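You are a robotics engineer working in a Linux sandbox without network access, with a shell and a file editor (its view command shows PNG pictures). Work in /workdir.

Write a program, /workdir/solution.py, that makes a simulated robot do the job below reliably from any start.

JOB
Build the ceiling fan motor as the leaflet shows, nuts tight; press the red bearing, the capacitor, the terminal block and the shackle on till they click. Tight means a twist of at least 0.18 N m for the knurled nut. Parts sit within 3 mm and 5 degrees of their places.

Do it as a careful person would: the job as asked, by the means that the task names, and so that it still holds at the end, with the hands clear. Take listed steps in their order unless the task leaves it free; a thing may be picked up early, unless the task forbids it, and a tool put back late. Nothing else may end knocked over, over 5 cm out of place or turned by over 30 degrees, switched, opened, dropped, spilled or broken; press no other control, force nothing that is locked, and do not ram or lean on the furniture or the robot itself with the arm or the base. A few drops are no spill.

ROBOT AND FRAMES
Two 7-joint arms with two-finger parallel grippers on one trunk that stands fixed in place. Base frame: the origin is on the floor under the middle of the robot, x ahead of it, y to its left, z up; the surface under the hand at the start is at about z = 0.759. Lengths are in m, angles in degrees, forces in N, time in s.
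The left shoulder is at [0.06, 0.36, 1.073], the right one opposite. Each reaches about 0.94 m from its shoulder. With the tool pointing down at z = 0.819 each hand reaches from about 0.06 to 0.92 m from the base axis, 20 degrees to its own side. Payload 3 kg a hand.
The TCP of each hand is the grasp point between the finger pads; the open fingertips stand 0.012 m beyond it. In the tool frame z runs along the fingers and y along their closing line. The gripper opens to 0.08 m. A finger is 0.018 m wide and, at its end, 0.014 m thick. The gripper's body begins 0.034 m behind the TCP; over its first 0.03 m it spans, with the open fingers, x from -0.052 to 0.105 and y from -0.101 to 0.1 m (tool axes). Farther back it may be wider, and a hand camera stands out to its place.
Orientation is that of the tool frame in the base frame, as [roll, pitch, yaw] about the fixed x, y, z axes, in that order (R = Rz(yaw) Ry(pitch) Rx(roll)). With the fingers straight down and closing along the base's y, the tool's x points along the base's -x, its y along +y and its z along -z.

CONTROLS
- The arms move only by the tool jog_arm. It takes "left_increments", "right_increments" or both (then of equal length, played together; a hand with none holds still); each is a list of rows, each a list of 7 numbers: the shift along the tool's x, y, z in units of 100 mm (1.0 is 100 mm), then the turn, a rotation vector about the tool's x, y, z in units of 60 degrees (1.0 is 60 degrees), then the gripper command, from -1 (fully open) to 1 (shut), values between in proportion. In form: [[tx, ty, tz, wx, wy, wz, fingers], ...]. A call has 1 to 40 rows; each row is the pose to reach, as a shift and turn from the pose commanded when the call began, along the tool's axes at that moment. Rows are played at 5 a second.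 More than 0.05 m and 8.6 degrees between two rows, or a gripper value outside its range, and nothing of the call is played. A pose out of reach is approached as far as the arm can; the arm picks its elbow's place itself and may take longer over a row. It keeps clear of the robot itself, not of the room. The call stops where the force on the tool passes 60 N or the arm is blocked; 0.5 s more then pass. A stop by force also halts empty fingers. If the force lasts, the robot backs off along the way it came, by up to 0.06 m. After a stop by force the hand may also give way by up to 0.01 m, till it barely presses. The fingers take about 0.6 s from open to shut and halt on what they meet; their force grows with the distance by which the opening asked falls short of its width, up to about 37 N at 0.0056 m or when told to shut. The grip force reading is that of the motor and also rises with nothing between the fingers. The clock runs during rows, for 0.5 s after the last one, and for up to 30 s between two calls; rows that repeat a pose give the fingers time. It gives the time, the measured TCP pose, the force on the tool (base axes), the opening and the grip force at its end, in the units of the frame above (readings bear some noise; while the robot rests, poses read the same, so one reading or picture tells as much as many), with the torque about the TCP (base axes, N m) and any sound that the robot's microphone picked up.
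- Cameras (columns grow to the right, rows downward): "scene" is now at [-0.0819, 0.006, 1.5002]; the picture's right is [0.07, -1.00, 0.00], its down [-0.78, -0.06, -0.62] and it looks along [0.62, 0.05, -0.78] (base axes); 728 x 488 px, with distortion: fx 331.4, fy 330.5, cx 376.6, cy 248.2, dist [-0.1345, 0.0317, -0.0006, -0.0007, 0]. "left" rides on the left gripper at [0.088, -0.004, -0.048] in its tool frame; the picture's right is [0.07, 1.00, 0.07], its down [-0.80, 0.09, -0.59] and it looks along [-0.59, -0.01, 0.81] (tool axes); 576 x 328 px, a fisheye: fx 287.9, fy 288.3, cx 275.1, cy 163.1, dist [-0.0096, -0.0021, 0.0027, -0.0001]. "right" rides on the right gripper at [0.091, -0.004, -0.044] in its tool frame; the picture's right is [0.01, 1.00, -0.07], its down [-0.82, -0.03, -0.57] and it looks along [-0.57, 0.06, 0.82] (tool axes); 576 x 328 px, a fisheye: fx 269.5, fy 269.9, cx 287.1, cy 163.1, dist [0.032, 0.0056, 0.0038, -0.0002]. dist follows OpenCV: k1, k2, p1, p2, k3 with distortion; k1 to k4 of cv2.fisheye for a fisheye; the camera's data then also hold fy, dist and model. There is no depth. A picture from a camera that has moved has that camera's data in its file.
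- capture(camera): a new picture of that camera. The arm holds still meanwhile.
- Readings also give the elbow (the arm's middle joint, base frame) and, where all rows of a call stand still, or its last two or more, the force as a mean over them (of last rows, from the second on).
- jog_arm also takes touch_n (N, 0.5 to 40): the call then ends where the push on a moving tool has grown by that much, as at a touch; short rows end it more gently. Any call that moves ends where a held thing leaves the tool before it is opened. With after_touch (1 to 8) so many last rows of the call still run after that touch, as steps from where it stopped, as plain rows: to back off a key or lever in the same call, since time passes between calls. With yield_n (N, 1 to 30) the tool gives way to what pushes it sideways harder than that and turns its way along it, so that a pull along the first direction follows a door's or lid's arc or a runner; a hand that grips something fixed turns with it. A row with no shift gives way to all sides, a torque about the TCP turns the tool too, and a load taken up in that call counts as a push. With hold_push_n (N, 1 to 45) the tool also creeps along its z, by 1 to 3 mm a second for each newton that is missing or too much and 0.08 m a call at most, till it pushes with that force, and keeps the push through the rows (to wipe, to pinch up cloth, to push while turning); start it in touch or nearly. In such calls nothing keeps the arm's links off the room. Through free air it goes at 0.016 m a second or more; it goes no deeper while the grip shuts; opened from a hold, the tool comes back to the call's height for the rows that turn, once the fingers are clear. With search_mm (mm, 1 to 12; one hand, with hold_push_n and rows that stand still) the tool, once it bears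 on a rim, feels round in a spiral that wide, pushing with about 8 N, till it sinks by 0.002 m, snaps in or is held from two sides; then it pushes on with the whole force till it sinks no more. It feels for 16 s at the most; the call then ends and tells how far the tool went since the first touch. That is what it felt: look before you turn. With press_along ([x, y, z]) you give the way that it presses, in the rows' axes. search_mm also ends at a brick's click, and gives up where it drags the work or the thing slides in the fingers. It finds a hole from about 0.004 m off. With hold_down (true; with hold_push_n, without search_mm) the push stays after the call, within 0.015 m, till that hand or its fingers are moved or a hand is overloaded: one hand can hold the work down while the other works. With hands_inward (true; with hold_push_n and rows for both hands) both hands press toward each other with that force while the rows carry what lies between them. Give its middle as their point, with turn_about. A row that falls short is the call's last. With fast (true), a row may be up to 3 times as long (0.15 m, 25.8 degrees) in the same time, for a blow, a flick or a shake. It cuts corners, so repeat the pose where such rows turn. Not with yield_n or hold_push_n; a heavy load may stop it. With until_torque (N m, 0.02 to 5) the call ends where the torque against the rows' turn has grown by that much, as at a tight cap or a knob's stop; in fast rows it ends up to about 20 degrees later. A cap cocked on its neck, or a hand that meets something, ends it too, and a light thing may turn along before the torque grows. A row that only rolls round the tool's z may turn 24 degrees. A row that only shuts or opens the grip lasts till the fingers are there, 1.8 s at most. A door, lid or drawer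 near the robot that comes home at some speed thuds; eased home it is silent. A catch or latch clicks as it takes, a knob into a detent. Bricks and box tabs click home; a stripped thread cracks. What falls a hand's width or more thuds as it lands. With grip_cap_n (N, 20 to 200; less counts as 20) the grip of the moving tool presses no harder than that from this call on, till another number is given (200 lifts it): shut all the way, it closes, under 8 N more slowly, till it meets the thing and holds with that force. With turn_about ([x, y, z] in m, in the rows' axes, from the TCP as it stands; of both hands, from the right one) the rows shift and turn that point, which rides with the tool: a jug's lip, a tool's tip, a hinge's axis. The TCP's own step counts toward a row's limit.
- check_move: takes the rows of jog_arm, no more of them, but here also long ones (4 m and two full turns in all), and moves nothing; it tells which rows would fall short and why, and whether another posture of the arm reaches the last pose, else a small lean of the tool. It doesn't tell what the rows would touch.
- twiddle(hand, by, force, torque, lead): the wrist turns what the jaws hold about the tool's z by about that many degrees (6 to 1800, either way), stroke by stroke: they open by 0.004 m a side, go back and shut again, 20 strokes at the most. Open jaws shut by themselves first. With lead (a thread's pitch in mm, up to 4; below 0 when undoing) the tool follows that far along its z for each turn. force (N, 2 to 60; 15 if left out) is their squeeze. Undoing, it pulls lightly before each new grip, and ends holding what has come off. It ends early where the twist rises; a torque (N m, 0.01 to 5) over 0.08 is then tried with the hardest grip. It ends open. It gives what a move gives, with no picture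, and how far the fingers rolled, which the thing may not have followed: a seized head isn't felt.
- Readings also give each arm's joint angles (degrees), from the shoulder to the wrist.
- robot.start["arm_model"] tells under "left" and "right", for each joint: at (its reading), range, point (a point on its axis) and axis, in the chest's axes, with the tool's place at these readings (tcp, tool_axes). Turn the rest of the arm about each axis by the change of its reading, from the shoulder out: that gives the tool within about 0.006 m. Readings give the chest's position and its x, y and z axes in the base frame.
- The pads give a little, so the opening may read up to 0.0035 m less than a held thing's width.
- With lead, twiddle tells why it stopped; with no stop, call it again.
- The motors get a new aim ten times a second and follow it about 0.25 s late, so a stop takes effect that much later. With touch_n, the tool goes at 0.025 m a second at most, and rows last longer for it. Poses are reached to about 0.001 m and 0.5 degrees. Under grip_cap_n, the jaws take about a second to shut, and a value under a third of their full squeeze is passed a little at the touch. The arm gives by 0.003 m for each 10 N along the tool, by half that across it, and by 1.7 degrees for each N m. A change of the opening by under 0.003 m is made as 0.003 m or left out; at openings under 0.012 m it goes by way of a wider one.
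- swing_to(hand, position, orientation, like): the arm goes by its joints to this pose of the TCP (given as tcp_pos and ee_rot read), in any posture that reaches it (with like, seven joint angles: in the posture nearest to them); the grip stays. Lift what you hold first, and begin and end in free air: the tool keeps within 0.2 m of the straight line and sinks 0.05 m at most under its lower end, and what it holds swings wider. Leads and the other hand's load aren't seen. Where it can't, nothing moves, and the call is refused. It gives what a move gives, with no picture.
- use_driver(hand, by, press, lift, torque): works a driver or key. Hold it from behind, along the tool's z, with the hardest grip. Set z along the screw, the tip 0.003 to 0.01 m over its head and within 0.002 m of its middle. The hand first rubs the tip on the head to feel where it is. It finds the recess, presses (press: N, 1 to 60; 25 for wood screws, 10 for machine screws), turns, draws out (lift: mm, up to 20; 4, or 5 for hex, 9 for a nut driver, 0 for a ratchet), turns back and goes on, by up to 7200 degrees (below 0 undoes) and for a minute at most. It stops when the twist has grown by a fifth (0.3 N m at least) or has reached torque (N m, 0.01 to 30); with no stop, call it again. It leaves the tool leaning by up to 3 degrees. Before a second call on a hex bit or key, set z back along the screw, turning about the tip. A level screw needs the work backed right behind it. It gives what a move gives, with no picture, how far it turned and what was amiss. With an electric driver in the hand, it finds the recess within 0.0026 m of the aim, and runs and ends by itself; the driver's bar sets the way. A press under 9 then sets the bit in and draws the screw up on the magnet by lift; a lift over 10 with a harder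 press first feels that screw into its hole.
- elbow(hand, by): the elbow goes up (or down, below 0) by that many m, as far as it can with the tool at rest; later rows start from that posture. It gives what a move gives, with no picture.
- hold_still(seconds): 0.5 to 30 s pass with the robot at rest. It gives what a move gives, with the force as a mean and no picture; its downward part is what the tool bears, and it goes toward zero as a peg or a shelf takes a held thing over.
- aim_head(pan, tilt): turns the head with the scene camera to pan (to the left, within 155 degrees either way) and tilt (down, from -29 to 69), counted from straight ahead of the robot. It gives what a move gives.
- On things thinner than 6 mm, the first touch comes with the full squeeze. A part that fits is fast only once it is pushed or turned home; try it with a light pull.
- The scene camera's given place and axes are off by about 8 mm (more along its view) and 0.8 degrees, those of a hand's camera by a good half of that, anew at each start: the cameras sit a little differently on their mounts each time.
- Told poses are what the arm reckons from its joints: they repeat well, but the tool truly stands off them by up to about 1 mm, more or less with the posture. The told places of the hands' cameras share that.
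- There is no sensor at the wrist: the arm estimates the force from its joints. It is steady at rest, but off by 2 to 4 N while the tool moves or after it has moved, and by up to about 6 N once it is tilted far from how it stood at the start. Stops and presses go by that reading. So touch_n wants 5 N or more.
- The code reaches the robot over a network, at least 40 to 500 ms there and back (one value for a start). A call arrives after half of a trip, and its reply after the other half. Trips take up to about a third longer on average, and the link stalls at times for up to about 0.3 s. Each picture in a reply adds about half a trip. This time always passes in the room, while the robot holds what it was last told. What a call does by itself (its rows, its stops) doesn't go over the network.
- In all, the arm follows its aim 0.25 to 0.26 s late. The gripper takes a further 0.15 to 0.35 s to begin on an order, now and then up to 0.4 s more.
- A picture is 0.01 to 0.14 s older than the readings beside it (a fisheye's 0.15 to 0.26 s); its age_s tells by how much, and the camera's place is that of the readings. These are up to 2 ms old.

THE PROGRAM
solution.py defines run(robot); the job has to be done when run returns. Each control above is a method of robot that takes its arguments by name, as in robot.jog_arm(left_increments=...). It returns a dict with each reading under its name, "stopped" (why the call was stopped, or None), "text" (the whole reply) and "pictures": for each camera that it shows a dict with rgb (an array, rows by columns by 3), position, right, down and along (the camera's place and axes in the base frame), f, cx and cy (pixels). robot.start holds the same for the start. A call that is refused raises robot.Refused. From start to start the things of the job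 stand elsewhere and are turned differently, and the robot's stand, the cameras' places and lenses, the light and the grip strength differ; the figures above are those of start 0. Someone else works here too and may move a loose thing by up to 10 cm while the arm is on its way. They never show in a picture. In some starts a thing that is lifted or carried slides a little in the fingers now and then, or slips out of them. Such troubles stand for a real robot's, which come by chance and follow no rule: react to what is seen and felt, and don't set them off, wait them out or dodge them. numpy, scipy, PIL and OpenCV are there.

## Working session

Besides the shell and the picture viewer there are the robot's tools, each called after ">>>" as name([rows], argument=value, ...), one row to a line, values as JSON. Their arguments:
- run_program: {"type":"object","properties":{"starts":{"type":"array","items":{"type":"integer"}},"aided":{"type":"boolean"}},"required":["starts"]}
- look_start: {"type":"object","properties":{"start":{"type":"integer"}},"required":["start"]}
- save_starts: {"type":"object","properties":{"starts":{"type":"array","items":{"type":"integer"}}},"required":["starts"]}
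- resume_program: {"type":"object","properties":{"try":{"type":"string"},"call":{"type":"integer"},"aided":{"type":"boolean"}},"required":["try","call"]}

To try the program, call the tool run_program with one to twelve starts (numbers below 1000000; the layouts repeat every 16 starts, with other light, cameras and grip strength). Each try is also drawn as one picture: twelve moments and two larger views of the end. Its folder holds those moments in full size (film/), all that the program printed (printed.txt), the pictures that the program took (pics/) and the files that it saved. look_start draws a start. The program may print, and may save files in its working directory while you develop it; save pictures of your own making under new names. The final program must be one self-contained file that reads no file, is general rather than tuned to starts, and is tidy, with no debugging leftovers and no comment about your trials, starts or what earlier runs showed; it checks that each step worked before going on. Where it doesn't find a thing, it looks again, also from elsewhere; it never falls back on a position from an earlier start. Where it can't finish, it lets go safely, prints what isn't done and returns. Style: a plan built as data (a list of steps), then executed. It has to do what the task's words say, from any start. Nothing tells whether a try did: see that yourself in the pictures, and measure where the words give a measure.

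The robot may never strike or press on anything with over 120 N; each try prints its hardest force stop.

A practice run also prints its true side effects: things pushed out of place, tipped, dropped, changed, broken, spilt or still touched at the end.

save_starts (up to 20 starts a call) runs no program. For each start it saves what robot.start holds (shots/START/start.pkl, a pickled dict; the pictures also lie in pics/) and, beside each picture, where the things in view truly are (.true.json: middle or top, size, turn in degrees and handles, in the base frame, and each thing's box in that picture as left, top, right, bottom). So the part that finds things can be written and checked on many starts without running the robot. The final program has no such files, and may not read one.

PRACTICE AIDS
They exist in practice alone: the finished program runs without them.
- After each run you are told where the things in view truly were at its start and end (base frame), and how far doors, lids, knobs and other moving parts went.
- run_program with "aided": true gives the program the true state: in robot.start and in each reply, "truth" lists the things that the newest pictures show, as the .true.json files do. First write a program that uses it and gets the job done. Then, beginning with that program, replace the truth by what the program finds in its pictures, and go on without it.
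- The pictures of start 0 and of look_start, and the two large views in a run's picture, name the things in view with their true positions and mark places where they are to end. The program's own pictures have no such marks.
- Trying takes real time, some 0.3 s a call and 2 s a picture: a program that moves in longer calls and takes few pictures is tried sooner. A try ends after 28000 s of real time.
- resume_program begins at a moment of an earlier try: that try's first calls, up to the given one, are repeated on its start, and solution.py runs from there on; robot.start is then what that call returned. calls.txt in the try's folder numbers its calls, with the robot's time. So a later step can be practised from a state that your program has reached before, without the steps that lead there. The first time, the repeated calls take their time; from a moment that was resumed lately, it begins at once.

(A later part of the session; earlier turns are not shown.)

```bash
cd /workdir; cat src/i_hold.py
```

```text
# ------------------------------------------------------------------------- taking and carrying

LIGHT_TOUCH, FIRM_TOUCH = 7, 20  # newtons
CATCH = 0.5 * MM  # a hole finds its pin from this far off


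class Hold:
    """A part in the fingers. pose is the part's pose in the tool frame."""

    def __init__(self, shop, part, transfer):
        self.shop, self.part, self.arm, self.grasp = shop, part, transfer.arm, transfer.grasp
        self.opening = transfer.opening
        self.pose = self.grasp.tool.inverse()
        self.looks = self.origin = None

    def take(self, pictures):
        """Goes over the part, makes sure that it is still there, and grips it."""
        shop, arm, part, grasp = self.shop, self.arm, self.part, self.grasp
        tool = part.pose @ grasp.tool
        above = (shop.bench.relief().depth(tool.apply(finger_points(0)), 6).max() + 8 * MM) * Z
        shop.travel(arm, tool.shifted(above), self.opening)
        picture, blockers = arm.look(), shop.bench.blockers(part.middle, part)
        own = [p for p in (*pictures, picture) if np.array_equal(p.focal, picture.focal)]
        pose = fit(part.shape, part.pose, own, SLIDE, COARSE[2:], blockers)
        score = match(part.shape, fit(part.shape, pose, [picture], SLIDE, FINE, blockers), [picture], blockers=blockers)[0]
        log("hover", score, pose.pos - part.pose.pos, pose.yaw - part.pose.yaw, fit(part.shape, pose, [picture], SLIDE, FINE, blockers).pos - pose.pos)  # DEV
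        if score < 0.4 * part.shape.least:
            raise Trouble(f"the {part.shape.name} has moved")
        part.pose, tool = pose, pose @ grasp.tool
        arm.settle(tool.shifted(above), within=0.7 * MM)
        arm.move(tool.shifted(-3 * MM * Z * grasp.grounded), (1 if grasp.grounded else 3) * MM, touch_n=LIGHT_TOUCH)
        arrived = arm.pose.near(tool, 2.5 * MM, 2)
        log("  down", arm.pose.pos - tool.pos, arm.force * MM, arm.stopped and "touch")  # DEV
        if arrived and grasp.grounded:
            openings = list(np.arange(grasp.width - 2 * MM, self.opening, 3.5 * MM)[::-1]) + [grasp.width - 2 * MM] * 3
            arm.follow([arm.pose.shifted(0.2 * MM * Z)] * len(openings), openings)
            log("  shut", arm.pose.pos - tool.pos, arm.force * MM, arm.gap / MM, arm.squeeze)  # DEV
        if arrived and not (grasp.grounded and part.shape is WASHER):  # a hard grip would ride up over its thin edge
            arm.grip(0)
        log("gripped", arrived, arm.gap / MM, grasp.width / MM, arm.pose.pos - tool.pos, arm.squeeze)  # DEV
        if not (arrived and self.firm):
            arm.grip(self.opening)
            arm.move(tool.shifted(above), 10 * MM)
            raise Trouble(f"the fingers missed the {part.shape.name}")
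        self.pose = self.pose.shifted(arm.pose.local(tool.pos) * (1, 0, 1))
        self.origin, self.looks = part.pose, arm.look().in_frame(arm.pose)
        part.lose(part.middle)

    @property
    def firm(self):
        return -4 * MM < self.arm.gap - self.grasp.width < 2.5 * MM and self.arm.squeeze > 4

    @property
    def where(self):
        """The part's pose in the base frame."""
        return self.arm.pose @ self.pose

    def tool_for(self, pose):
        return pose @ self.pose.inverse()

    def check(self, picture):
        """Takes note if a picture shows that the part has slid down or turned in the fingers."""
        slip = find_slip(self.part.shape, self.pose, self.looks, picture.in_frame(picture.tool))
        if not slip:
            raise Trouble(f"the {self.part.shape.name} has shifted in the fingers")
        self.pose = slip @ self.pose

    def carry(self, pose):
        """Lifts the part gently and brings it to a pose."""
        if self.arm.move(self.arm.aim.shifted(8 * MM * Z), 3 * MM) and self.firm:
            self.shop.travel(self.arm, self.tool_for(pose), hold=self)
        if not self.firm:
            raise Trouble(f"the {self.part.shape.name} slipped out")

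    def lower(self, pose, touch=LIGHT_TOUCH):
        """Moves the part to a pose until it meets something; gives how far above the pose it then is."""
        self.arm.move(self.tool_for(pose), 1.5 * MM, touch_n=touch)
        log("lower", touch, self.where.pos - pose.pos, "F", self.arm.force * MM, self.arm.heard)  # DEV
        return (self.where.pos - pose.pos)[2]

    def feel_in(self, seat, touch, enough):
        """Lowers the part; where it meets a rim, tries the likeliest places nearby. Tells whether it got that low."""
        lever = self.part.shape.radius * np.radians(1)
        doubt = np.random.default_rng(0).standard_t(4, (3000, 3)) * (0.7, 0.7, 0.4 * bool(self.part.shape.period)) * MM
        guesses, level = doubt, np.inf
        aim = seat
        for _ in range(20):
            short = self.lower(aim, touch)
            log("  at", self.where.pos - seat.pos)  # DEV
            if short < enough or not self.firm:
                return short < enough
            tried = np.array([*((self.where.pos + aim.pos) / 2 - seat.pos)[:2], wrap(aim.yaw - seat.yaw) * lever])
            if short < level - 4 * MM:
                guesses, level = doubt + tried / 2, short
            guesses = guesses[np.linalg.norm(guesses - tried, axis=1) > CATCH]
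            x, y, arc = guesses[KDTree(guesses).query_ball_point(guesses[:300], CATCH, return_length=True).argmax()]
            aim = seat.shifted(np.array([x, y, 0])).turned(turn(Z, arc / lever))
            clear = self.tool_for(aim.shifted((short + 2.5 * MM) * Z))
            self.arm.follow([self.arm.aim.at_height(clear.pos[2])] * 2 + [clear] * 2)
        return False

    def let_go(self):
        """Takes the push off, opens, and draws the fingers up clear of the part."""
        arm = self.arm
        arm.move(arm.pose.shifted(0.3 * MM * Z), 2 * MM)
        self.part.pose, self.part.last_seen = self.where, self.where.pos
        arm.grip(self.grasp.width + 7 * MM)
        arm.move(arm.aim.shifted(20 * MM * Z), 7 * MM)

    def put_down(self, pose):
        self.carry(pose.shifted(12 * MM * Z))
        self.lower(pose.shifted(-2 * MM * Z))
        self.let_go()

    def give_back(self):
        """After a failure, puts the part back where it lay, or notes where it fell."""
        try:
            if self.origin and not self.part.pose and self.firm:
                self.put_down(self.origin)
        finally:
            if not self.part.pose:
                self.part.lose(self.where.pos)
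```

```bash
cd /workdir; cat src/h_shop.py src/g_grasp.py
```

```text
# ------------------------------------------------------------------------- moving and looking

# Views of the housing for calibrating a camera: yaw toward the other arm, tilt and distance.
CALIBRATION_VIEWS = ((0, 0, 0.30), (0, 30, 0.22), (-55, 0, 0.19), (0, 0, 0.17),
                     (60, 25, 0.21), (110, 0, 0.18), (170, 0, 0.20), (120, 25, 0.26))
# Points of the bench frame to look at for a view of the whole bench, and to wait at.
SURVEY_POINTS = ((-0.09, -0.03), (-0.07, -0.18), (0.1, -0.2), (0.1, -0.35), (-0.07, -0.33), (-0.07, -0.48), (0.1, -0.5),
                 (-0.07, 0.5), (0.04, 0.43), (-0.08, 0.36), (-0.09, 0.22), (0.04, 0.22), (0.04, 0.1), (-0.09, 0.08))
PARKING = {"right": (0.1, -0.38, 0.2), "left": (0.06, 0.46, 0.2)}


class Workshop:
    """The two arms at the bench. One arm works at a time while the other waits aside."""

    def __init__(self, robot):
        self.robot = robot
        self.arms = [Arm(robot, "right"), Arm(robot, "left")]
        self.bench = Bench(Pose((0.5, 0.0, 0.81)))  # straight ahead, until the housing has been seen
        self.working = None
        self.motor_seen_by = None

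    def arm_for(self, point):
        return self.arms[int(self.bench.frame.local(point)[1] > 0.02)]

    def engage(self, arm):
        """Makes an arm the working one, and parks the other."""
        if self.working not in (None, arm):
            self.park(self.working)
        self.working = arm

    def park(self, arm):
        self.travel(arm, Pose(self.bench.frame.apply(PARKING[arm.side]), DOWN))

    def travel(self, arm, goal, opening=WIDEST, hold=None):
        """Moves a hand to a pose anywhere over the bench: briskly if it is empty, else low and gently."""
        self.engage(arm)
        airspace = self.bench.airspace(without=hold and hold.part)
        if hold:
            arm.aim = arm.pose
            points = np.vstack([arm.outline(hold.grasp.width), hold.pose.apply(hold.part.shape.skin)])
        else:
            points = np.vstack([arm.body, *map(finger_points, np.linspace(arm.gap, opening, 3).round(3))])
            lack = airspace.depth(arm.pose.apply(points), 4).max() + 4 * MM
            if lack > 0:
                arm.move(arm.aim.shifted(lack * Z), 15 * MM)
            arm.opening = opening
        for way in (self.glide, self.swing) if hold else (self.swing, self.glide):
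            path = way(arm, goal, points, airspace)
            if path:
                if not arm.follow(paced(path, 22 * MM if hold else 45 * MM)):
                    raise Trouble(f"the {arm.side} arm did not get through ({arm.stopped})")
                return
        raise Trouble(f"there is no way for the {arm.side} arm")

    def glide(self, arm, goal, points, airspace):
        """A path to goal that carries the points just over everything in the way, or None."""
        first, last = (arm.kinematics.solve(pose, margin=-10) for pose in (arm.aim, goal))
        if last is None:
            return None
        path = [arm.aim, *arm.kinematics.sweep(arm.angles if first is None else first, last)[1:-1], goal]
        for k, pose in enumerate(path):
            wanted = min(4 * k, 4 * (len(path) - 1 - k), 20) * MM
            path[k] = pose.shifted(max(0.0, wanted - self.bench.wall_gap(pose.apply(points))) * self.bench.frame.rot[:, 1])
        heights = np.array([pose.pos[2] + airspace.depth(pose.apply(points), 12).max() + 12 * MM for pose in path])
        heights = np.maximum(heights, min(arm.aim.pos[2], goal.pos[2]))
        heights[[0, -1]] = np.maximum(heights[[0, -1]], (arm.aim.pos[2], goal.pos[2]))
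        heights = grey_dilation(heights, structure=-10 * MM * np.maximum(np.abs(np.arange(-25, 26)) - 1, 0), mode="nearest")
        heights = np.minimum(np.maximum.accumulate(heights), np.maximum.accumulate(heights[::-1])[::-1])
        path = [arm.aim, *(pose.at_height(z) for pose, z in zip(path, heights)), goal]
        return path if arm.can_follow(path[1:]) else None

    def swing(self, arm, goal, points, airspace):
        """Rises as far as needed and swings over goal by the joints; gives the path from there, or None."""
        over = goal
        for _ in range(4):
            angles = arm.kinematics.solve(over, margin=0)
            if angles is None:
                break
            sweep = arm.kinematics.sweep(arm.angles, angles)
            swept = np.array([pose.apply(points) for pose in sweep])
            if self.bench.wall_gap(swept).min() < 15 * MM:
                break
            lacks = airspace.depth(swept, 12).max(1) + 14 * MM
            if lacks.max() < 0:
                return arm.swing(over, angles) and [arm.aim, goal]
            lower_end = min(arm.aim.pos[2], over.pos[2])
            height = max(max(pose.pos[2], lower_end) + lack for pose, lack in zip(sweep, lacks) if lack >= 0) + 8 * MM
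            over = goal.at_height(max(over.pos[2], height))
            if arm.aim.pos[2] < height and not arm.follow(paced([arm.aim, arm.aim.at_height(height)], 35 * MM)):
                break
        return None

    def view_pose(self, arm, point, yaw, tilt, distance):
        """The tool's pose at which its camera looks straight at a point."""
        rot = self.bench.frame.rot @ turn(Z, yaw) @ turn(Y, tilt) @ DOWN
        return Pose(point - rot @ arm.mount.apply(distance * Z), rot)

    def views(self, arm, point, distance, count=2, subject=None):
        """Pictures of a point from different sides, from which nothing stands before it."""
        bench, pictures, choices = self.bench, [], []
        airspace, others = bench.airspace(), bench.relief(without=subject)
        for yaw, tilt, extra in itertools.product(range(-180, 180, 20), (-15, 0, 15, 30), (0, 0.03, 0.07, 0.12)):
            tool = self.view_pose(arm, point, yaw, tilt, distance + extra)
            hand, sight = tool.apply(arm.outline(WIDEST)), np.linspace(point, (tool @ arm.mount).pos, 60)[6:]
            if airspace.depth(hand, 12).max() < -15 * MM and bench.wall_gap(hand) > 25 * MM:
                hidden = others.depth(sight, 6).max() > 0
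                choices.append((arm.strain(tool) + 150 * extra + 8 * hidden + 0.03 * abs(tilt - 15 * (count == 1))
                                + 3 * (tilt < 0), tool))

        def sameness(tool):
            return sum(max(0.0, 38 - angle_between((tool @ arm.mount).axis, p.pose.axis)) for p in pictures)

        while len(pictures) < count:
            choices.sort(key=lambda choice: choice[0] + 0.01 * choice[1].offset(arm.aim)[1] + sameness(choice[1]))
            tool = next((tool for _, tool in choices if within_reach(bench, arm, tool)), None)
            if tool is None:
                raise Trouble("there is no free view")
            self.travel(arm, tool)
            pictures.append(arm.look())
        return pictures

    def find_housing(self, pictures, floors):
        """The housing's pose in some pictures, or None."""
        cells = grid(np.arange(0.25, 0.8, 3 * MM), np.arange(-0.3, 0.3, 3 * MM), [np.mean(floors)])[:, :, 0]
        finds = [recognise(HOUSING, spot, pictures, floors) for spot in likely_spots(HOUSING, pictures, [cells], 2)]
        score, pose = max(finds, key=lambda find: find[0], default=(0, None))
        log("housing", score)  # DEV
        if score < HOUSING.least:
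            return None
        pose = steady(HOUSING, pose, pictures)
        return Pose(pose.pos, turn(Z, wrap(pose.yaw, 90)))

    def get_bearings(self):
        """Finds the housing, which sets the bench frame, and calibrates both cameras over it."""
        right, left = self.arms
        self.park(right)
        for aside in (0.0, 0.12, -0.12):
            self.travel(left, self.view_pose(left, self.bench.frame.pos + aside * Y, 0, 10, 0.3))
            frame = self.find_housing([left.look()], self.bench.frame.pos[2] + np.array([-40, -30, -20]) * MM)
            if frame:
                frame = Pose(frame.pos)
                break
        for arm in (left, right):
            if not frame:
                raise Trouble("the lower housing is not to be seen")
            self.bench, pictures = Bench(frame), []
            for yaw, tilt, distance in CALIBRATION_VIEWS:
                tool = self.view_pose(arm, frame.pos, yaw * arm.inward, tilt, distance)
                if within_reach(self.bench, arm, tool):
                    self.travel(arm, tool)
                    pictures.append(arm.look())
            arm.mount_error = find_mount_error(pictures)
            for picture in pictures:
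                picture.pose = picture.told @ arm.mount_error
            frame = self.find_housing(pictures, frame.pos[2] + np.arange(-46, -13, 4) * MM)
        if not frame:
            raise Trouble("the lower housing is not to be seen")
        self.bench = Bench(frame)

    def survey(self):
        """Pictures of the whole bench."""
        points = self.bench.frame.apply([(*point, BOARD * MM) for point in SURVEY_POINTS])
        return [self.views(self.arm_for(point), point, 0.26, count=1)[0] for point in points]

    def seek(self, part):
        """Looks for a lost part where it was last, and then all over the bench."""
        pictures = []
        if part.last_seen is not None:
            below = np.array([*part.last_seen[:2], self.bench.floors[2]])
            pictures = self.views(self.arm_for(below), below, 0.24, count=3)
            self.bench.take_stock(pictures)
            self.bench.search(pictures)
        if pictures and not part.pose:
            self.bench.rummage(part, pictures)
        if not part.pose:
            pictures += self.survey()
            self.bench.take_stock(pictures)
            self.bench.search(pictures)
        if not part.pose:
            raise Trouble(f"the {part.shape.name} is not to be seen")

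    def examine(self, part):
        """Gets the exact pose of a loose part from close pictures, and gives these."""
        for _ in range(3):
            was_at = part.middle if part.pose else part.last_seen
            if not part.pose:
                self.seek(part)
            shape, blockers = part.shape, self.bench.blockers(part.middle, part)
            pictures = self.views(self.arm_for(part.middle), part.middle, 0.12 + 0.8 * shape.radius, subject=part)
            score, pose = reconsider(shape, part.pose, pictures, self.bench.floors, blockers)
            log("examine", shape.name, score, pose.apply(shape.middle), "tilt", pose.tilt, "yaw", pose.yaw, "change", pose.apply(shape.middle) - part.middle)  # DEV
            if not shape.period:
                pose = pose @ Pose(rot=turn(Z, heading(self.bench.frame.rot[:, 0] @ pose.rot)))
            if score > shape.least:
                self.bench.note(part, pose)
                self.bench.take_stock(pictures)
            else:
                self.bench.mirages.append(part.middle)
                part.lose(was_at)
            self.bench.search(pictures)
            if part.pose is pose:
                return pictures
        raise Trouble(f"the {part.shape.name} is not where it seemed to be")

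    def watch_motor(self, arm, point, guide=HOUSING):
        """Follows the motor in close pictures of a point of its frame; steps back to find it if it has been moved."""
        bench = self.bench
        if not bench.track_motor(self.views(arm, bench.housing.pose.apply(point), 0.16), guide):
            bench.track_motor(self.views(arm, bench.housing.pose.pos, 0.28), reach=120)
            if not bench.track_motor(self.views(arm, bench.housing.pose.apply(point), 0.2), guide):
                raise Trouble("the motor is not to be seen")
        self.motor_seen_by = arm


# ------------------------------------------------------------------------- grasps

@dataclass
class Grasp:
    """A way to hold a part: the tool's pose in the part's frame, and the width between the pads.

    grounded: whether the fingertips have to be set down on what the part lies on.
    """
    tool: Pose
    width: float
    cost: float
    grounded: bool = False


def pinches(width, low, pitches, best=0, yaws=(0,), depth=9, off_axis=0.0, cost=0):
    """Grasps across a part's axis, in millimetres. The pads reach down to low and past the axis by depth."""
    grasps = []
    for yaw, pitch in itertools.product(yaws, pitches):
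        rot = turn(Z, yaw) @ turn(Y, pitch) @ DOWN
        pinch = np.array([0, off_axis, low + depth * abs(rot[2, 2])]) * MM + HALF_PAD * abs(rot[2, 0]) * Z
        tool = Pose(pinch + rot @ (0, 0, depth * MM - FINGERTIP), rot)
        grasps.append(Grasp(tool, width * MM, cost + 0.15 * abs(pitch - best)))
    return grasps


def washer_pinches(below, pitches, rolls, cost):
    """Grasps of a washer near the pads' low corners, with both tips at least that many millimetres below it."""
    grasps = []
    for pitch, roll in itertools.product(pitches, rolls):
        rot = turn(X, roll) @ turn(Y, pitch) @ DOWN
        tips = -(below * MM + WASHER.radius * abs(rot[2, 1])) * Z
        tool = Pose(tips + rot @ ((4.5 if below > 0 else 6.5) * MM * np.sign(pitch), 0, -FINGERTIP), rot)
        grasps.append(Grasp(tool, 2 * WASHER.radius, cost + 0.1 * abs(pitch) + abs(roll), grounded=below < 0))
    return grasps


SLIGHT, STEEP = (0, 15, -15, 30, -30), (0, 15, -15, 30, -30, 45, -45, 60, -60, 75, -75, 90, -90)
GRASPS = {
    RED_BEARING: pinches(35, 4.5, STEEP[:7], depth=4),
    ROTOR: pinches(11.5, 1.5, SLIGHT[:3], yaws=(0, 180), off_axis=70.25),
    STATOR: pinches(14, 95, SLIGHT),
    SPACER: pinches(23, 2.5, STEEP[:7]),
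    BLUE_BEARING: pinches(35, 2, STEEP[:7]),
    COVER: pinches(46, 21.5, (*SLIGHT, 45), best=45, yaws=range(0, 90, 15)),
    WASHER: (washer_pinches(4.5, SLIGHT[:3], [0], 0) + washer_pinches(2.2, (*SLIGHT, 8, -8), (0, 4, -4), 4)
             + washer_pinches(0.8, (*SLIGHT, 8, -8), (0, 4, -4, 7, -7, 9.5, -9.5), 12)
             + washer_pinches(-0.9, SLIGHT[:3], [0], 40)),
    NUT: pinches(25, 10.5, STEEP, depth=7),
    COLLAR: pinches(32, 4, STEEP[:7], depth=7),
    CARRIER: pinches(26.6, 7, SLIGHT, yaws=(0, 180), depth=7) + pinches(26.6, 12, SLIGHT, yaws=(90, 270), depth=5, cost=8),
    BLOCK: pinches(31.4, 7.5, STEEP, depth=5) + pinches(17.6, 7.5, STEEP, yaws=(90,), depth=5, cost=2),
    CAPACITOR: pinches(27, 15, SLIGHT[:3], depth=9) + pinches(27, 26, STEEP, depth=6, cost=3),
    SHACKLE: pinches(29, 33, STEEP, yaws=(90,), depth=5) + pinches(25, 33, STEEP, depth=5, cost=4),
}

# Clearance round the hand in millimetres, the room beside each pad, and the cost of working that close.
CLOSENESS = ((6, 8.5 * MM, 0), (3, 5.5 * MM, 5), (1, 3.5 * MM, 20))


def makeshift_grasps(bench, part):
    """Ways to pinch a part however it lies, with the fingertips as low as its surroundings let them go."""
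    cleared, body, grasps = bench.relief(without=part), np.vstack([solid.surface(12 * MM) for solid in HAND]), []
    skin = part.pose.apply(thinned(part.shape.fine_skin, 2000))
    lengthwise = heading(part.pose.rot[:, 0 if abs(part.pose.rot[2, 0]) < 0.3 and part.shape.period else 2])
    pitches = [0] if part.shape is WASHER else (*SLIGHT, 45, 52, 59)
    for yaw, pitch, aside in itertools.product(range(0, 360, 15), pitches, (0, -5, 5)):
        rot = turn(Z, lengthwise + yaw) @ turn(Y, pitch) @ DOWN
        across = (skin - part.middle) @ rot[:, 1]
        width = round(np.ptp(across), 3)
        if width > min(np.ptp(skin @ turn(Z, other) @ rot[:, 1]) for other in (-30, -15, 15, 30)) + 2 * MM:
            continue
        tool = Pose(part.middle + rot @ (aside * MM, (across.min() + across.max()) / 2, -4 * MM), rot)
        fingers = np.vstack([finger_points(width), finger_points(width + 12 * MM)])
        lacks = [cleared.depth(tool.apply(fingers)).max() + 0.5 * MM, cleared.depth(tool.apply(body), 3).max() + 2 * MM]
        lack = max(0.0, *lacks)
        tool = tool.shifted(lack * Z)
        between = tool.local(skin)
        between = between[(np.abs(between[:, 0]) < HALF_PAD) & (np.abs(between[:, 2] - 3 * MM) < HALF_PAD)]
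        ends = [between[side * between[:, 1] > 0.47 * width] for side in (-1, 1)]
        if width < WIDEST - 18 * MM and all(map(len, ends)):
            skew = angle_between(ends[1].mean(0) - ends[0].mean(0), Y)
            cost = 0.5 * skew + 0.1 * abs(pitch) + 0.5 * abs(aside) + lack / MM
            grasps += [Grasp(part.pose.inverse() @ tool, width, cost, grounded=lacks[0] == lack > 4 * MM)] * int(skew < 15)
    return grasps


@dataclass
class Transfer:
    """How a part gets to a goal.

    spin: the part's end pose in the goal's frame.
    rise: how far above the goal the hand has to let go.
    """
    arm: Arm
    grasp: Grasp
    opening: float
    goal: Pose
    spin: Pose
    rise: float


def within_reach(bench, arm, tool, margin=10):
    """Whether the arm gets there on its own side of the robot, with its elbow clear of the wall."""
    angles = arm.kinematics.solve(tool, margin) if tool.pos[1] * arm.inward < 0.27 else None
    if angles is None:
        return False
    shoulder, _, _, elbow, wrist, *_ = (bench.wall_gap(point[None]) for point in arm.kinematics.forward(angles)[1])
    return elbow > min(0.13, shoulder - 0.02) and wrist > 0.09


def plan_transfer(bench, arms, part, goals, drop, shunned, makeshift=False):
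    """The easiest way to take a part and let it go at most drop above one of the goals, or None.

    shunned: tool poses at which taking it has not worked.
    makeshift: whether any pinch will do, since the part only has to be moved out of a tight spot.
    """
    grasps, spins = (makeshift_grasps(bench, part), [Pose()]) if makeshift else (GRASPS[part.shape], part.shape.spins)
    crowded, cleared = bench.relief(), bench.relief(without=part)
    perched = np.median(cleared.depth(part.pose.pos + (part.shape.radius + 5 * MM) * spokes(24))) < -2 * MM

    def for_taking(arm, grasp, tool):
        clearance = -cleared.depth(tool.apply(finger_points(grasp.width))).max() if tool.axis[2] < -0.3 else 0
        if clearance > 0 and (makeshift or not (grasp.grounded and perched)):
            for margin, slack, cost in CLOSENESS:
                hand = tool.apply(arm.outline(grasp.width + 2 * slack))
                if crowded.depth(hand, margin).max() < 0 and bench.wall_gap(hand) > 2 * margin * MM:
                    repeats = sum(tool.near(other, 30 * MM, 25) for other in shunned)
                    yield cost + arm.strain(tool) + 0.03 * (180 - tool.tilt) + 6 * repeats, grasp.width + 2 * slack
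                    return

    def for_leaving(arm, grasp, tool):
        hand = tool.apply(arm.outline(grasp.width + 7 * MM))
        for margin, _, cost in CLOSENESS:
            rise = max(0.0, cleared.depth(hand, margin).max())
            if rise <= drop:
                yield cost + arm.strain(tool) + 2 * rise / drop, rise
                return

    options = []
    for arm, grasp in itertools.product(arms, grasps):
        grips = [(spin, spin @ grasp.tool) for spin in spins]
        takes = [(*take, spin, part.pose @ grip) for spin, grip in grips for take in for_taking(arm, grasp, part.pose @ grip)]
        leaves = [(*leave, goal, spin, goal @ grip) for goal in goals if takes for spin, grip in grips
                  for leave in for_leaving(arm, grasp, goal @ grip)]
        for (take_cost, opening, first, start), (leave_cost, rise, goal, second, end) in itertools.product(takes, leaves):
            twist = start.offset(end)[1] * (1 if part.shape is STATOR else 0.02)
            cost = grasp.cost + take_cost + leave_cost + twist
            options.append((cost, start, end, arm, grasp, opening, goal, first, second, rise))
    reaches, margin = lru_cache(maxsize=None)(within_reach), 2 if part.shape is WASHER else 10
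    for cost, start, end, arm, grasp, opening, goal, first, second, rise in sorted(options, key=lambda option: option[0]):
        if reaches(bench, arm, start, margin) and reaches(bench, arm, end) and reaches(bench, arm, end.shifted(0.1 * Z)):
            log("plan", part.shape.name, arm.side, "cost", cost, "pitch", 180 - grasp.tool.tilt, "open", opening / MM, "yaws", start.yaw - 180, end.yaw - 180, "tilts", 180 - start.tilt, 180 - end.tilt, "rise", rise / MM)  # DEV
            return Transfer(arm, replace(grasp, tool=first @ grasp.tool), opening, goal, second @ first.inverse(), rise)
    return None
```

```bash
cd /workdir; cat src/f_bench.py; cat src/dev.py
```

```text
# ------------------------------------------------------------------------- the bench

# The bench and what belongs on it: x range, y range and top, in millimetres of the bench frame.
TABLE, BOARD, RAISED = -51, -42, -34
FURNITURE = {
    "right board": ((-125, 210), (-465, -120), BOARD),
    "left board": ((-130, 125), (115, 460), BOARD),
    "stand": ((-100, 100), (-100, 100), BOARD),
    "machine bed": ((135, 600), (-35, 700), 0),
    "spare stator": ((150, 600), (-35, 130), 25),
    "its shaft": ((200, 600), (50, 86), 88),
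    "wedge pusher": ((149, 171), (148, 171), 92),
    "winding bowl": ((136, 600), (258, 442), 58),
    "stator in the bowl": ((160, 600), (315, 455), 175),
    "winding head": ((230, 600), (200, 450), 220),
    "machine": ((340, 600), (-110, 700), 250),
    "leaflet": ((280, 600), (-540, -110), 220),
}
WALL = -601
BENCH_TOP = ((-166, 270), (-600, 600))

# The parts to be fitted, the easiest to tell apart first.
KIT = [COVER, ROTOR, CARRIER, STATOR, BLUE_BEARING, RED_BEARING, BLOCK, CAPACITOR, *4 * [NUT], COLLAR, SHACKLE,
       SPACER, *4 * [WASHER]]


@dataclass(eq=False)
class Part:
    """A thing on the bench. Its pose is None while it is lost or in a hand.

    seat: once it is fitted, where it belongs in the housing's frame.
    """
    shape: Shape
    pose: Pose = None
    seat: Pose = None
    last_seen: np.ndarray = None

    @property
    def middle(self):
        return self.pose.apply(self.shape.middle)

    def lose(self, where):
        self.pose, self.last_seen = None, where


class Relief:
    """The heights of the bench and of some parts on it, on a millimetre grid."""
    CORNER, SIZE = np.array([-500, -800]), np.array([1100, 1600])

    def __init__(self, frame, parts, floor=TABLE):
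        self.frame = frame
        self.heights = np.full(self.SIZE, floor, np.float32)
        self.taken = np.zeros(self.SIZE, np.uint8)
        for xs, ys, top in FURNITURE.values():
            self.heights[slice(*xs - self.CORNER[0]), slice(*ys - self.CORNER[1])] = max(top, floor)
        for part in parts:
            cells, z = self.cells(part.pose.apply(part.shape.fine_skin))
            np.maximum.at(self.heights.ravel(), cells, np.float32(z))
            self.taken.flat[cells] = part.shape in (HOUSING, *KIT)
        self._grown = {}

    def cells(self, points):
        """Flat grid indices and heights of base-frame points."""
        local = self.frame.local(points) / MM
        index = np.clip(np.rint(local[..., :2]).astype(int) - self.CORNER, 0, self.SIZE - 1)
        return index[..., 0] * self.SIZE[1] + index[..., 1], local[..., 2]

    def depth(self, points, margin=1):
        """How far each point lies under the tallest thing within margin millimetres of it."""
        if margin not in self._grown:
            ticks = np.arange(-margin, margin + 1)
            self._grown[margin] = cv2.dilate(self.heights, np.uint8(np.hypot(ticks, ticks[:, None]) < margin + 0.5))
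        cells, z = self.cells(points)
        return (self._grown[margin].ravel()[cells] - z) * MM

    def vacant(self, points):
        """Which points lie over the bare bench, clear of every part."""
        taken = cv2.morphologyEx(self.taken, cv2.MORPH_CLOSE, cv2.getStructuringElement(cv2.MORPH_ELLIPSE, (17, 17)))
        return ((taken == 0) & (self.heights < RAISED + 2)).ravel()[self.cells(points)[0]]


@lru_cache(maxsize=2)
def joined(seated):
    """One shape for several shapes at their seats, and another for those of their solids that are off the axis."""
    solids = [solid.moved(seat) for shape, seat in seated for solid in shape.solids]
    return Shape("motor", solids), Shape("studs", [s for s in solids if np.linalg.norm(s.pose.pos[:2]) > 50 * MM])


class Bench:
    """What is known of the bench and of the things on it."""

    def __init__(self, frame):
        self.frame = frame
        self.housing = Part(HOUSING, frame, seat=Pose())
        self.parts = [self.housing] + [Part(shape) for shape in KIT]
        self.floors = frame.pos[2] + np.array([TABLE, BOARD, RAISED]) * MM
        self.mirages = []

    def known(self, without=None):
        return [part for part in self.parts if part.pose and part is not without]

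    def lost(self, without=None):
        return [part for part in self.parts if not part.pose and part is not without]

    def fitted(self, shape=None):
        return [part for part in self.parts if part.seat and shape in (None, part.shape)]

    def relief(self, without=None):
        return Relief(self.frame, self.known(without))

    def airspace(self, without=None):
        """The relief, raised everywhere to the height of the tallest lost part."""
        floor = max([TABLE] + [BOARD + part.shape.height / MM for part in self.lost(without)])
        return Relief(self.frame, self.known(without), floor)

    def wall_gap(self, points):
        return self.frame.local(points)[..., 1].min(-1) - WALL * MM

    def blockers(self, point, without=None):
        """The solids of the parts round a point."""
        near = [p for p in self.known(without) if np.linalg.norm(p.middle - point) < p.shape.radius + 70 * MM]
        return [solid.moved(part.pose) for part in near for solid in part.shape.body]

    def has_room(self, shape, pose):
        """Whether a part could be there: over the bench, and not inside another part."""
        middle, skin = pose.apply(shape.middle), pose.apply(thinned(shape.skin, 200))
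        inside = np.any([solid.distance(skin) < -0.7 * MM for solid in self.blockers(middle)], axis=0)
        over = all(low < value < high for value, (low, high) in zip(self.frame.local(middle) / MM, BENCH_TOP))
        twin = any(part.shape is shape and np.linalg.norm(part.middle - middle) < 8 * MM for part in self.known())
        return over and not twin and inside.mean() < 0.04

    def search(self, pictures):
        """Looks in some pictures for lost parts that lie on the bare bench."""
        (x0, x1), (y0, y1) = BENCH_TOP
        cells = self.frame.apply(grid(np.arange(x0, x1, 2), np.arange(y0, y1, 2), [TABLE])[:, :, 0] * MM)
        layers = [cells, cells + (BOARD - TABLE) * MM * Z]
        for shape in dict.fromkeys(part.shape for part in self.lost()):
            lost, relief = [part for part in self.lost() if part.shape is shape], self.relief()
            spots = likely_spots(shape, pictures, layers, len(lost) + 5, relief.vacant(cells))
            finds = [recognise(shape, spot, pictures, self.floors, self.blockers(spot)) for spot in spots]
            FINDS[shape.name] = finds  # DEV
            for score, pose in sorted(finds, key=lambda find: self.doubt(shape, find[1]) - find[0]):
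                if lost and score > shape.least and self.has_room(shape, pose) and relief.vacant(pose.apply(shape.middle)):
                    self.note(lost.pop(), pose)
                    relief = self.relief()
                    log("found", shape.name, pose.apply(shape.middle), "tilt", pose.tilt, [round(float(f[0]), 2) for f in finds])  # DEV

    def doubt(self, shape, pose):
        """What to take off the score of a find in a place where closer looks have shown nothing."""
        return 0.1 * sum(np.linalg.norm(pose.apply(shape.middle) - other) < 20 * MM for other in self.mirages)

    def rummage(self, part, pictures):
        """Looks for a lost part on and against the things round where it fell, at any slant at which it may rest."""
        shape, relief, guesses = part.shape, self.relief(), []
        pitch, step = max(5 * MM, shape.radius / 8), min(20, np.degrees(10 * MM / shape.radius))
        ticks = np.arange(-0.12, 0.12, pitch)
        places, skin = part.last_seen + lattice(ticks, ticks, [0]), thinned(shape.skin, 120) - shape.middle
        slants = [turn(axis, k * step) for k in range(int(41 / step) + 1) for axis in spokes(6 * k or 1)]
        for rest in shape.rests(step):
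            rises = np.array([relief.depth(places[:, None] + skin @ (slant @ rest).T).max(1) for slant in slants])
            colour, patch = next(iter((shape.seen_from(rest[2])[1] or shape.patches).items()))
            for slant, rise, low in zip(slants, rises, rises < rises.min(0) + pitch / 2):
                middles = (places + np.outer(rise, Z))[low]
                points = middles[:, None] + (thinned(patch, 24) - shape.middle) @ (slant @ rest).T
                guesses += zip(plan_view(pictures, colour, points)[0].mean(1), middles, itertools.repeat(slant @ rest))
            guesses = sorted(guesses, key=lambda guess: -guess[0])[:400]
        poses, near = [Pose(middle - rot @ shape.middle, rot) for _, middle, rot in guesses], np.arange(-4, 5, 2) * MM
        finds = ranked_matches(shape, poses, pictures, lattice(near, near, 1.5 * near))[:12]
        poses = [steady(shape, pose, pictures) for _, pose in finds]
        finds = [(match(shape, pose, pictures, blockers=self.blockers(pose.pos))[0] - self.doubt(shape, pose), pose)
                 for pose in poses if self.has_room(shape, pose)]
        score, pose = max(finds, key=lambda find: find[0], default=(0, None))
        log("rummaged", shape.name, score, pose and pose.apply(shape.middle), pose and pose.tilt, len(finds))  # DEV
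        if score > shape.least:
            self.note(part, pose)

    def note(self, part, pose):
        """Notes a loose part's pose, and the stick or stand under it if it still lies on that."""
        part.pose, prop = pose, PROPS.get(part.shape)
        if prop and pose.tilt < 10 and abs(pose.pos[2] - self.floors[1 if part.shape is STATOR else 2]) < 4 * MM:
            self.parts = [p for p in self.parts if p.shape is not prop or np.linalg.norm(p.pose.pos - pose.pos) > 15 * MM]
            self.parts.append(Part(prop, Pose(pose.pos, self.frame.rot)))

    def take_stock(self, pictures):
        """Counts those loose parts as lost whose places the pictures show to be empty."""
        ticks = np.arange(-4, 5) * MM
        for part in self.known():
            if part.seat or part.shape not in KIT:
                continue
            skin, blockers = part.pose.apply(thinned(part.shape.skin, 60)), self.blockers(part.middle, part)
            witnesses = [p for p in pictures
                         if np.linalg.norm(p.pose.pos - part.middle) < 0.3 and p.sees(skin, blockers).mean() > 0.85]
            scores = [match(part.shape, part.pose, [p], lattice(ticks, ticks, [0]), blockers).max() for p in witnesses]
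            if len(scores) > 1 and max(scores) < 0.5 * part.shape.least:
                log("missing", part.shape.name, scores)  # DEV
                part.lose(part.middle)

    def track_motor(self, pictures, guide=HOUSING, reach=0):
        """Follows the housing, which stands loose, and then the fitted part that guides the next one.

        reach: how much farther than usual to look for it, in millimetres.
        """
        rigid = [part for part in self.fitted() if part.shape.radius > 60 * MM or part.shape in (WASHER, NUT)]
        (motor, studs), before = joined(tuple((part.shape, part.seat) for part in rigid)), self.housing.pose
        hiding = [solid.moved(part.pose) for part in self.known() for solid in part.shape.body
                  if part not in rigid and np.linalg.norm(part.middle - before.pos) < 0.13]
        wide, near = np.arange(-reach, reach + 1, 24) * MM, np.arange(-12, 13) * MM
        score, pose = best_match(motor, [before.shifted(shift) for shift in lattice(wide, wide, [0])], pictures,
                                 lattice(near, near, [0]), hiding)
        if score < HOUSING.least:
            log("motor not seen", score)  # DEV
            return False
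        pose = fit(motor, pose, pictures, SLIDE[:2], COARSE, hiding)
        yaws, bulk = np.arange(-6, 6.1, 0.5), [*hiding, *(s.moved(pose) for s in motor.body if s not in studs.solids)]
        scores = [match(studs, pose.turned(turn(Z, yaw)), pictures, blockers=bulk)[0] - 0.01 * abs(yaw) for yaw in yaws]
        change = fit(motor, pose.turned(turn(Z, yaws[np.argmax(scores)])), pictures, SLIDE, FINE, hiding) @ before.inverse()
        for part in self.fitted():
            part.pose = change @ part.pose
        log("motor", score, max(scores), self.housing.pose.pos, self.housing.pose.yaw)  # DEV
        self.track_carrier(pictures)
        for part in self.fitted(guide) if guide not in (HOUSING, CARRIER) else ():
            before = part.pose  # DEV
            part.pose = fit(guide, part.pose, pictures, SLIDE, FINE, self.blockers(part.middle, part))
            log("  guide", guide.name, part.pose.pos - before.pos, part.pose.yaw - before.yaw)  # DEV
        return True

    def track_carrier(self, pictures):
        """Follows the carrier, which swings and rocks on the shaft, with the parts on it."""
        riders = [part for part in self.fitted() if part.shape in (CARRIER, BLOCK, CAPACITOR)]
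        if not riders:
            return
        loaded, hub = joined(tuple((part.shape, part.seat) for part in riders))[0], riders[0].seat.apply(CARRIER.middle)
        hiding = [solid.moved(part.pose) for part in self.fitted() if part not in riders for solid in part.shape.body]

        def swung(pose, yaws, leans):
            return [(pose @ Pose().turned(turn(Z, yaw) @ turn(X, lean), about=hub))
                    .shifted(COLLAR.radius * np.radians(abs(lean)) * Z) for yaw in yaws for lean in leans]

        ticks = np.arange(-2, 3) * MM
        pose = best_match(loaded, swung(self.housing.pose, range(-180, 180, 5), [0]), pictures, lattice([0], [0], ticks))[1]
        yaws = pose.yaw - self.housing.pose.yaw + np.arange(-5, 6)
        score, pose = best_match(loaded, swung(self.housing.pose, yaws, (-3, 0, 3)), pictures,
                                 lattice(ticks, ticks, ticks) / 2, hiding)
        pose = fit(loaded, pose, pictures, SLIDE, FINE, hiding)
        for part in riders:
            part.pose = pose @ part.seat
        log("  carrier", score, pose.apply(hub) - self.housing.pose.apply(hub), "yaw", pose.yaw - self.housing.pose.yaw, "lean", pose.rot[2, 1] * 57.3, truth(CARRIER, riders[0].pose))  # DEV

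    def free_spot(self, part):
        """A point on a board with much room round it, not far from a part."""
        relief = self.relief(without=part)
        room = cv2.distanceTransform(np.uint8(relief.heights == BOARD), cv2.DIST_L2, 3)[::5, ::5] * MM
        spots = self.frame.apply((grid(*map(np.arange, room.shape), [0])[:, :, 0] * 5 + (*Relief.CORNER, BOARD)) * MM)
        merit = (np.minimum(room, part.shape.radius + 50 * MM) - 0.05 * np.linalg.norm(spots - part.middle, axis=2)
                 - 0.2 * np.abs(spots[..., 0] - 0.5) - (room < part.shape.radius / 2))
        return spots.reshape(-1, 3)[merit.argmax()]




import os, pickle, time, sys, io, traceback
FINDS = {}
STATE = dict(calls=0, t=0, pics=0, notes=[], sounds=[], maxf=0)
CONF = dict(resume=None, stop=None)
def log(*a):
    def f(v):
        if isinstance(v, np.ndarray): return "(" + " ".join("%.1f" % x for x in v.ravel() * 1000) + ")"
        if isinstance(v, (float, np.floating)): return "%.2f" % v
        return str(v)
    line = "%4d %4.0f p%d " % (STATE["calls"], STATE["t"], STATE["pics"]) + " ".join(f(v) for v in a)
    if a[0] in ("SLID", "searched", "missing", "check_move", "motor not seen", "NOTE"): STATE["notes"].append(str(STATE["calls"]) + ":" + " ".join(f(v) for v in a)[:40])
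    if os.getcwd() != "/workdir":
        with open("log.txt", "a") as o: o.write(line + "\n")
    elif os.environ.get("V"): print(line)
def truth(shape, pose):
    t = STATE.get("truth")
    if not t: return ""
    t = t["things"] if isinstance(t, dict) else t
    m = pose.apply(shape.middle); t = [x for x in t if shape.name.split()[-1] == x["name"].split()[-1] and "centre" in x]
    if not t: return "TRUE none"
    x = min(t, key=lambda x: np.linalg.norm(x["centre"] - m))
    return "TRUE d%s yaw %s tilt %s z %s" % (((x["centre"] - m) / MM).round(1).tolist(), x.get("yaw"), x.get("tilt"), x.get("foot_top_z"))
def log_reply(arm):
    r = arm.reply; STATE["t"] = r["t"]; STATE["maxf"] = max(STATE["maxf"], np.linalg.norm(arm.force))
    h = [l for l in r["text"].splitlines() if "heard" in l]
    if h: STATE["sounds"].append("%d:%s" % (STATE["calls"], h[0][7:30])); log("  ~", h)
    if arm.stopped and "as much as" not in arm.stopped: log("  stopped", arm.stopped, arm.pose.pos, arm.force * MM)
    if np.linalg.norm(arm.force[:2]) > 14: log("  SIDEFORCE", arm.force * MM, arm.pose.pos)
def log_picture(arm, picture, data):
    STATE["pics"] += 1
    os.makedirs("p", exist_ok=True)
    d = {k: v for k, v in data.items() if k != "rgb"}
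    pickle.dump((d, (arm.mount_error.pos, arm.mount_error.rot), (arm.pose.pos, arm.pose.rot), arm.gap, picture.white, arm.side, STATE["calls"], cv2.imencode(".jpg", picture.rgb, [1, 97, cv2.IMWRITE_JPEG_SAMPLING_FACTOR, 0x111111])[1].tobytes()), open("p/%d.pkl" % STATE["pics"], "wb"))
def log_trouble(step, trouble):
    log("TROUBLE", step.name, trouble, [f.name for f in traceback.extract_tb(trouble.__traceback__)])
SHAPES = {s.name: s for s in (HOUSING, *KIT, *PROPS.values())}
CLASSES = {k: v for k, v in list(globals().items()) if isinstance(v, type) and v.__module__ == Pose.__module__}
class P_(pickle.Pickler):
    def persistent_id(self, o):
        if isinstance(o, Shape): return ("s", o.name)
        if isinstance(o, type) and CLASSES.get(o.__name__) is o: return ("c", o.__name__)
        if o is STATE.get("robot", 0): return ("r", 0)
class U_(pickle.Unpickler):
    def persistent_load(self, i): return SHAPES[i[1]] if i[0] == "s" else CLASSES[i[1]] if i[0] == "c" else STATE.get("robot")
def checkpoint(shop, plan):
    n = len(make_plan()) - len(plan)
    log("==== done", n, make_plan()[n - 1].name, "q", [a.angles.round().astype(int).tolist() for a in shop.arms])
    with open("ck%d.pkl" % n, "wb") as o: P_(o).dump((shop, STATE["calls"]))
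    if CONF["stop"] == n: del plan[:]
def restore(shop, plan):
    for k in CONF.get("skip", ()): plan[k - 1].do = lambda shop: None
    if CONF["resume"]:
        name, n = CONF["resume"]
        fresh = shop
        shop, calls = U_(open("/workdir/runs/%s/ck%d.pkl" % (name, n), "rb")).load()
        for a, b in zip([shop, *shop.arms], [fresh, *fresh.arms]): a.__dict__ = {**b.__dict__, **a.__dict__}
        for a, b in zip(shop.arms, fresh.arms): a.body = b.body
        STATE["calls"] += CONF.get("call", calls)
        for p in shop.bench.known(): p.pose = Pose(p.pose.pos, Rotation.from_matrix(p.pose.rot).as_matrix())
        for a in shop.arms: a._read(STATE["robot"].start)
        return shop, plan[n:]
    return shop, plan
def summary(shop):
    log("END", [(p.shape.name, (p.middle * 1000).round(1).tolist()) for p in shop.bench.fitted()][:1])
    print("sounds", *STATE["sounds"], "| notes", STATE["notes"][:12], "| maxF %.0f pics %d cpu %.0f" % (STATE["maxf"], STATE["pics"], time.process_time()))
class Counting:
    def __init__(self, robot): self._r = robot
    def __getattr__(self, k):
        v = getattr(self._r, k)
        if k in ("start", "Refused"): return v
        def call(*a, **kw):
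            STATE["calls"] += 1
            r = v(*a, **kw)
            if r.get("truth"): STATE["truth"] = r["truth"]
            return r
        return call
_run = run
def run(robot):
    STATE["robot"] = Counting(robot)
    _run(STATE["robot"])
```

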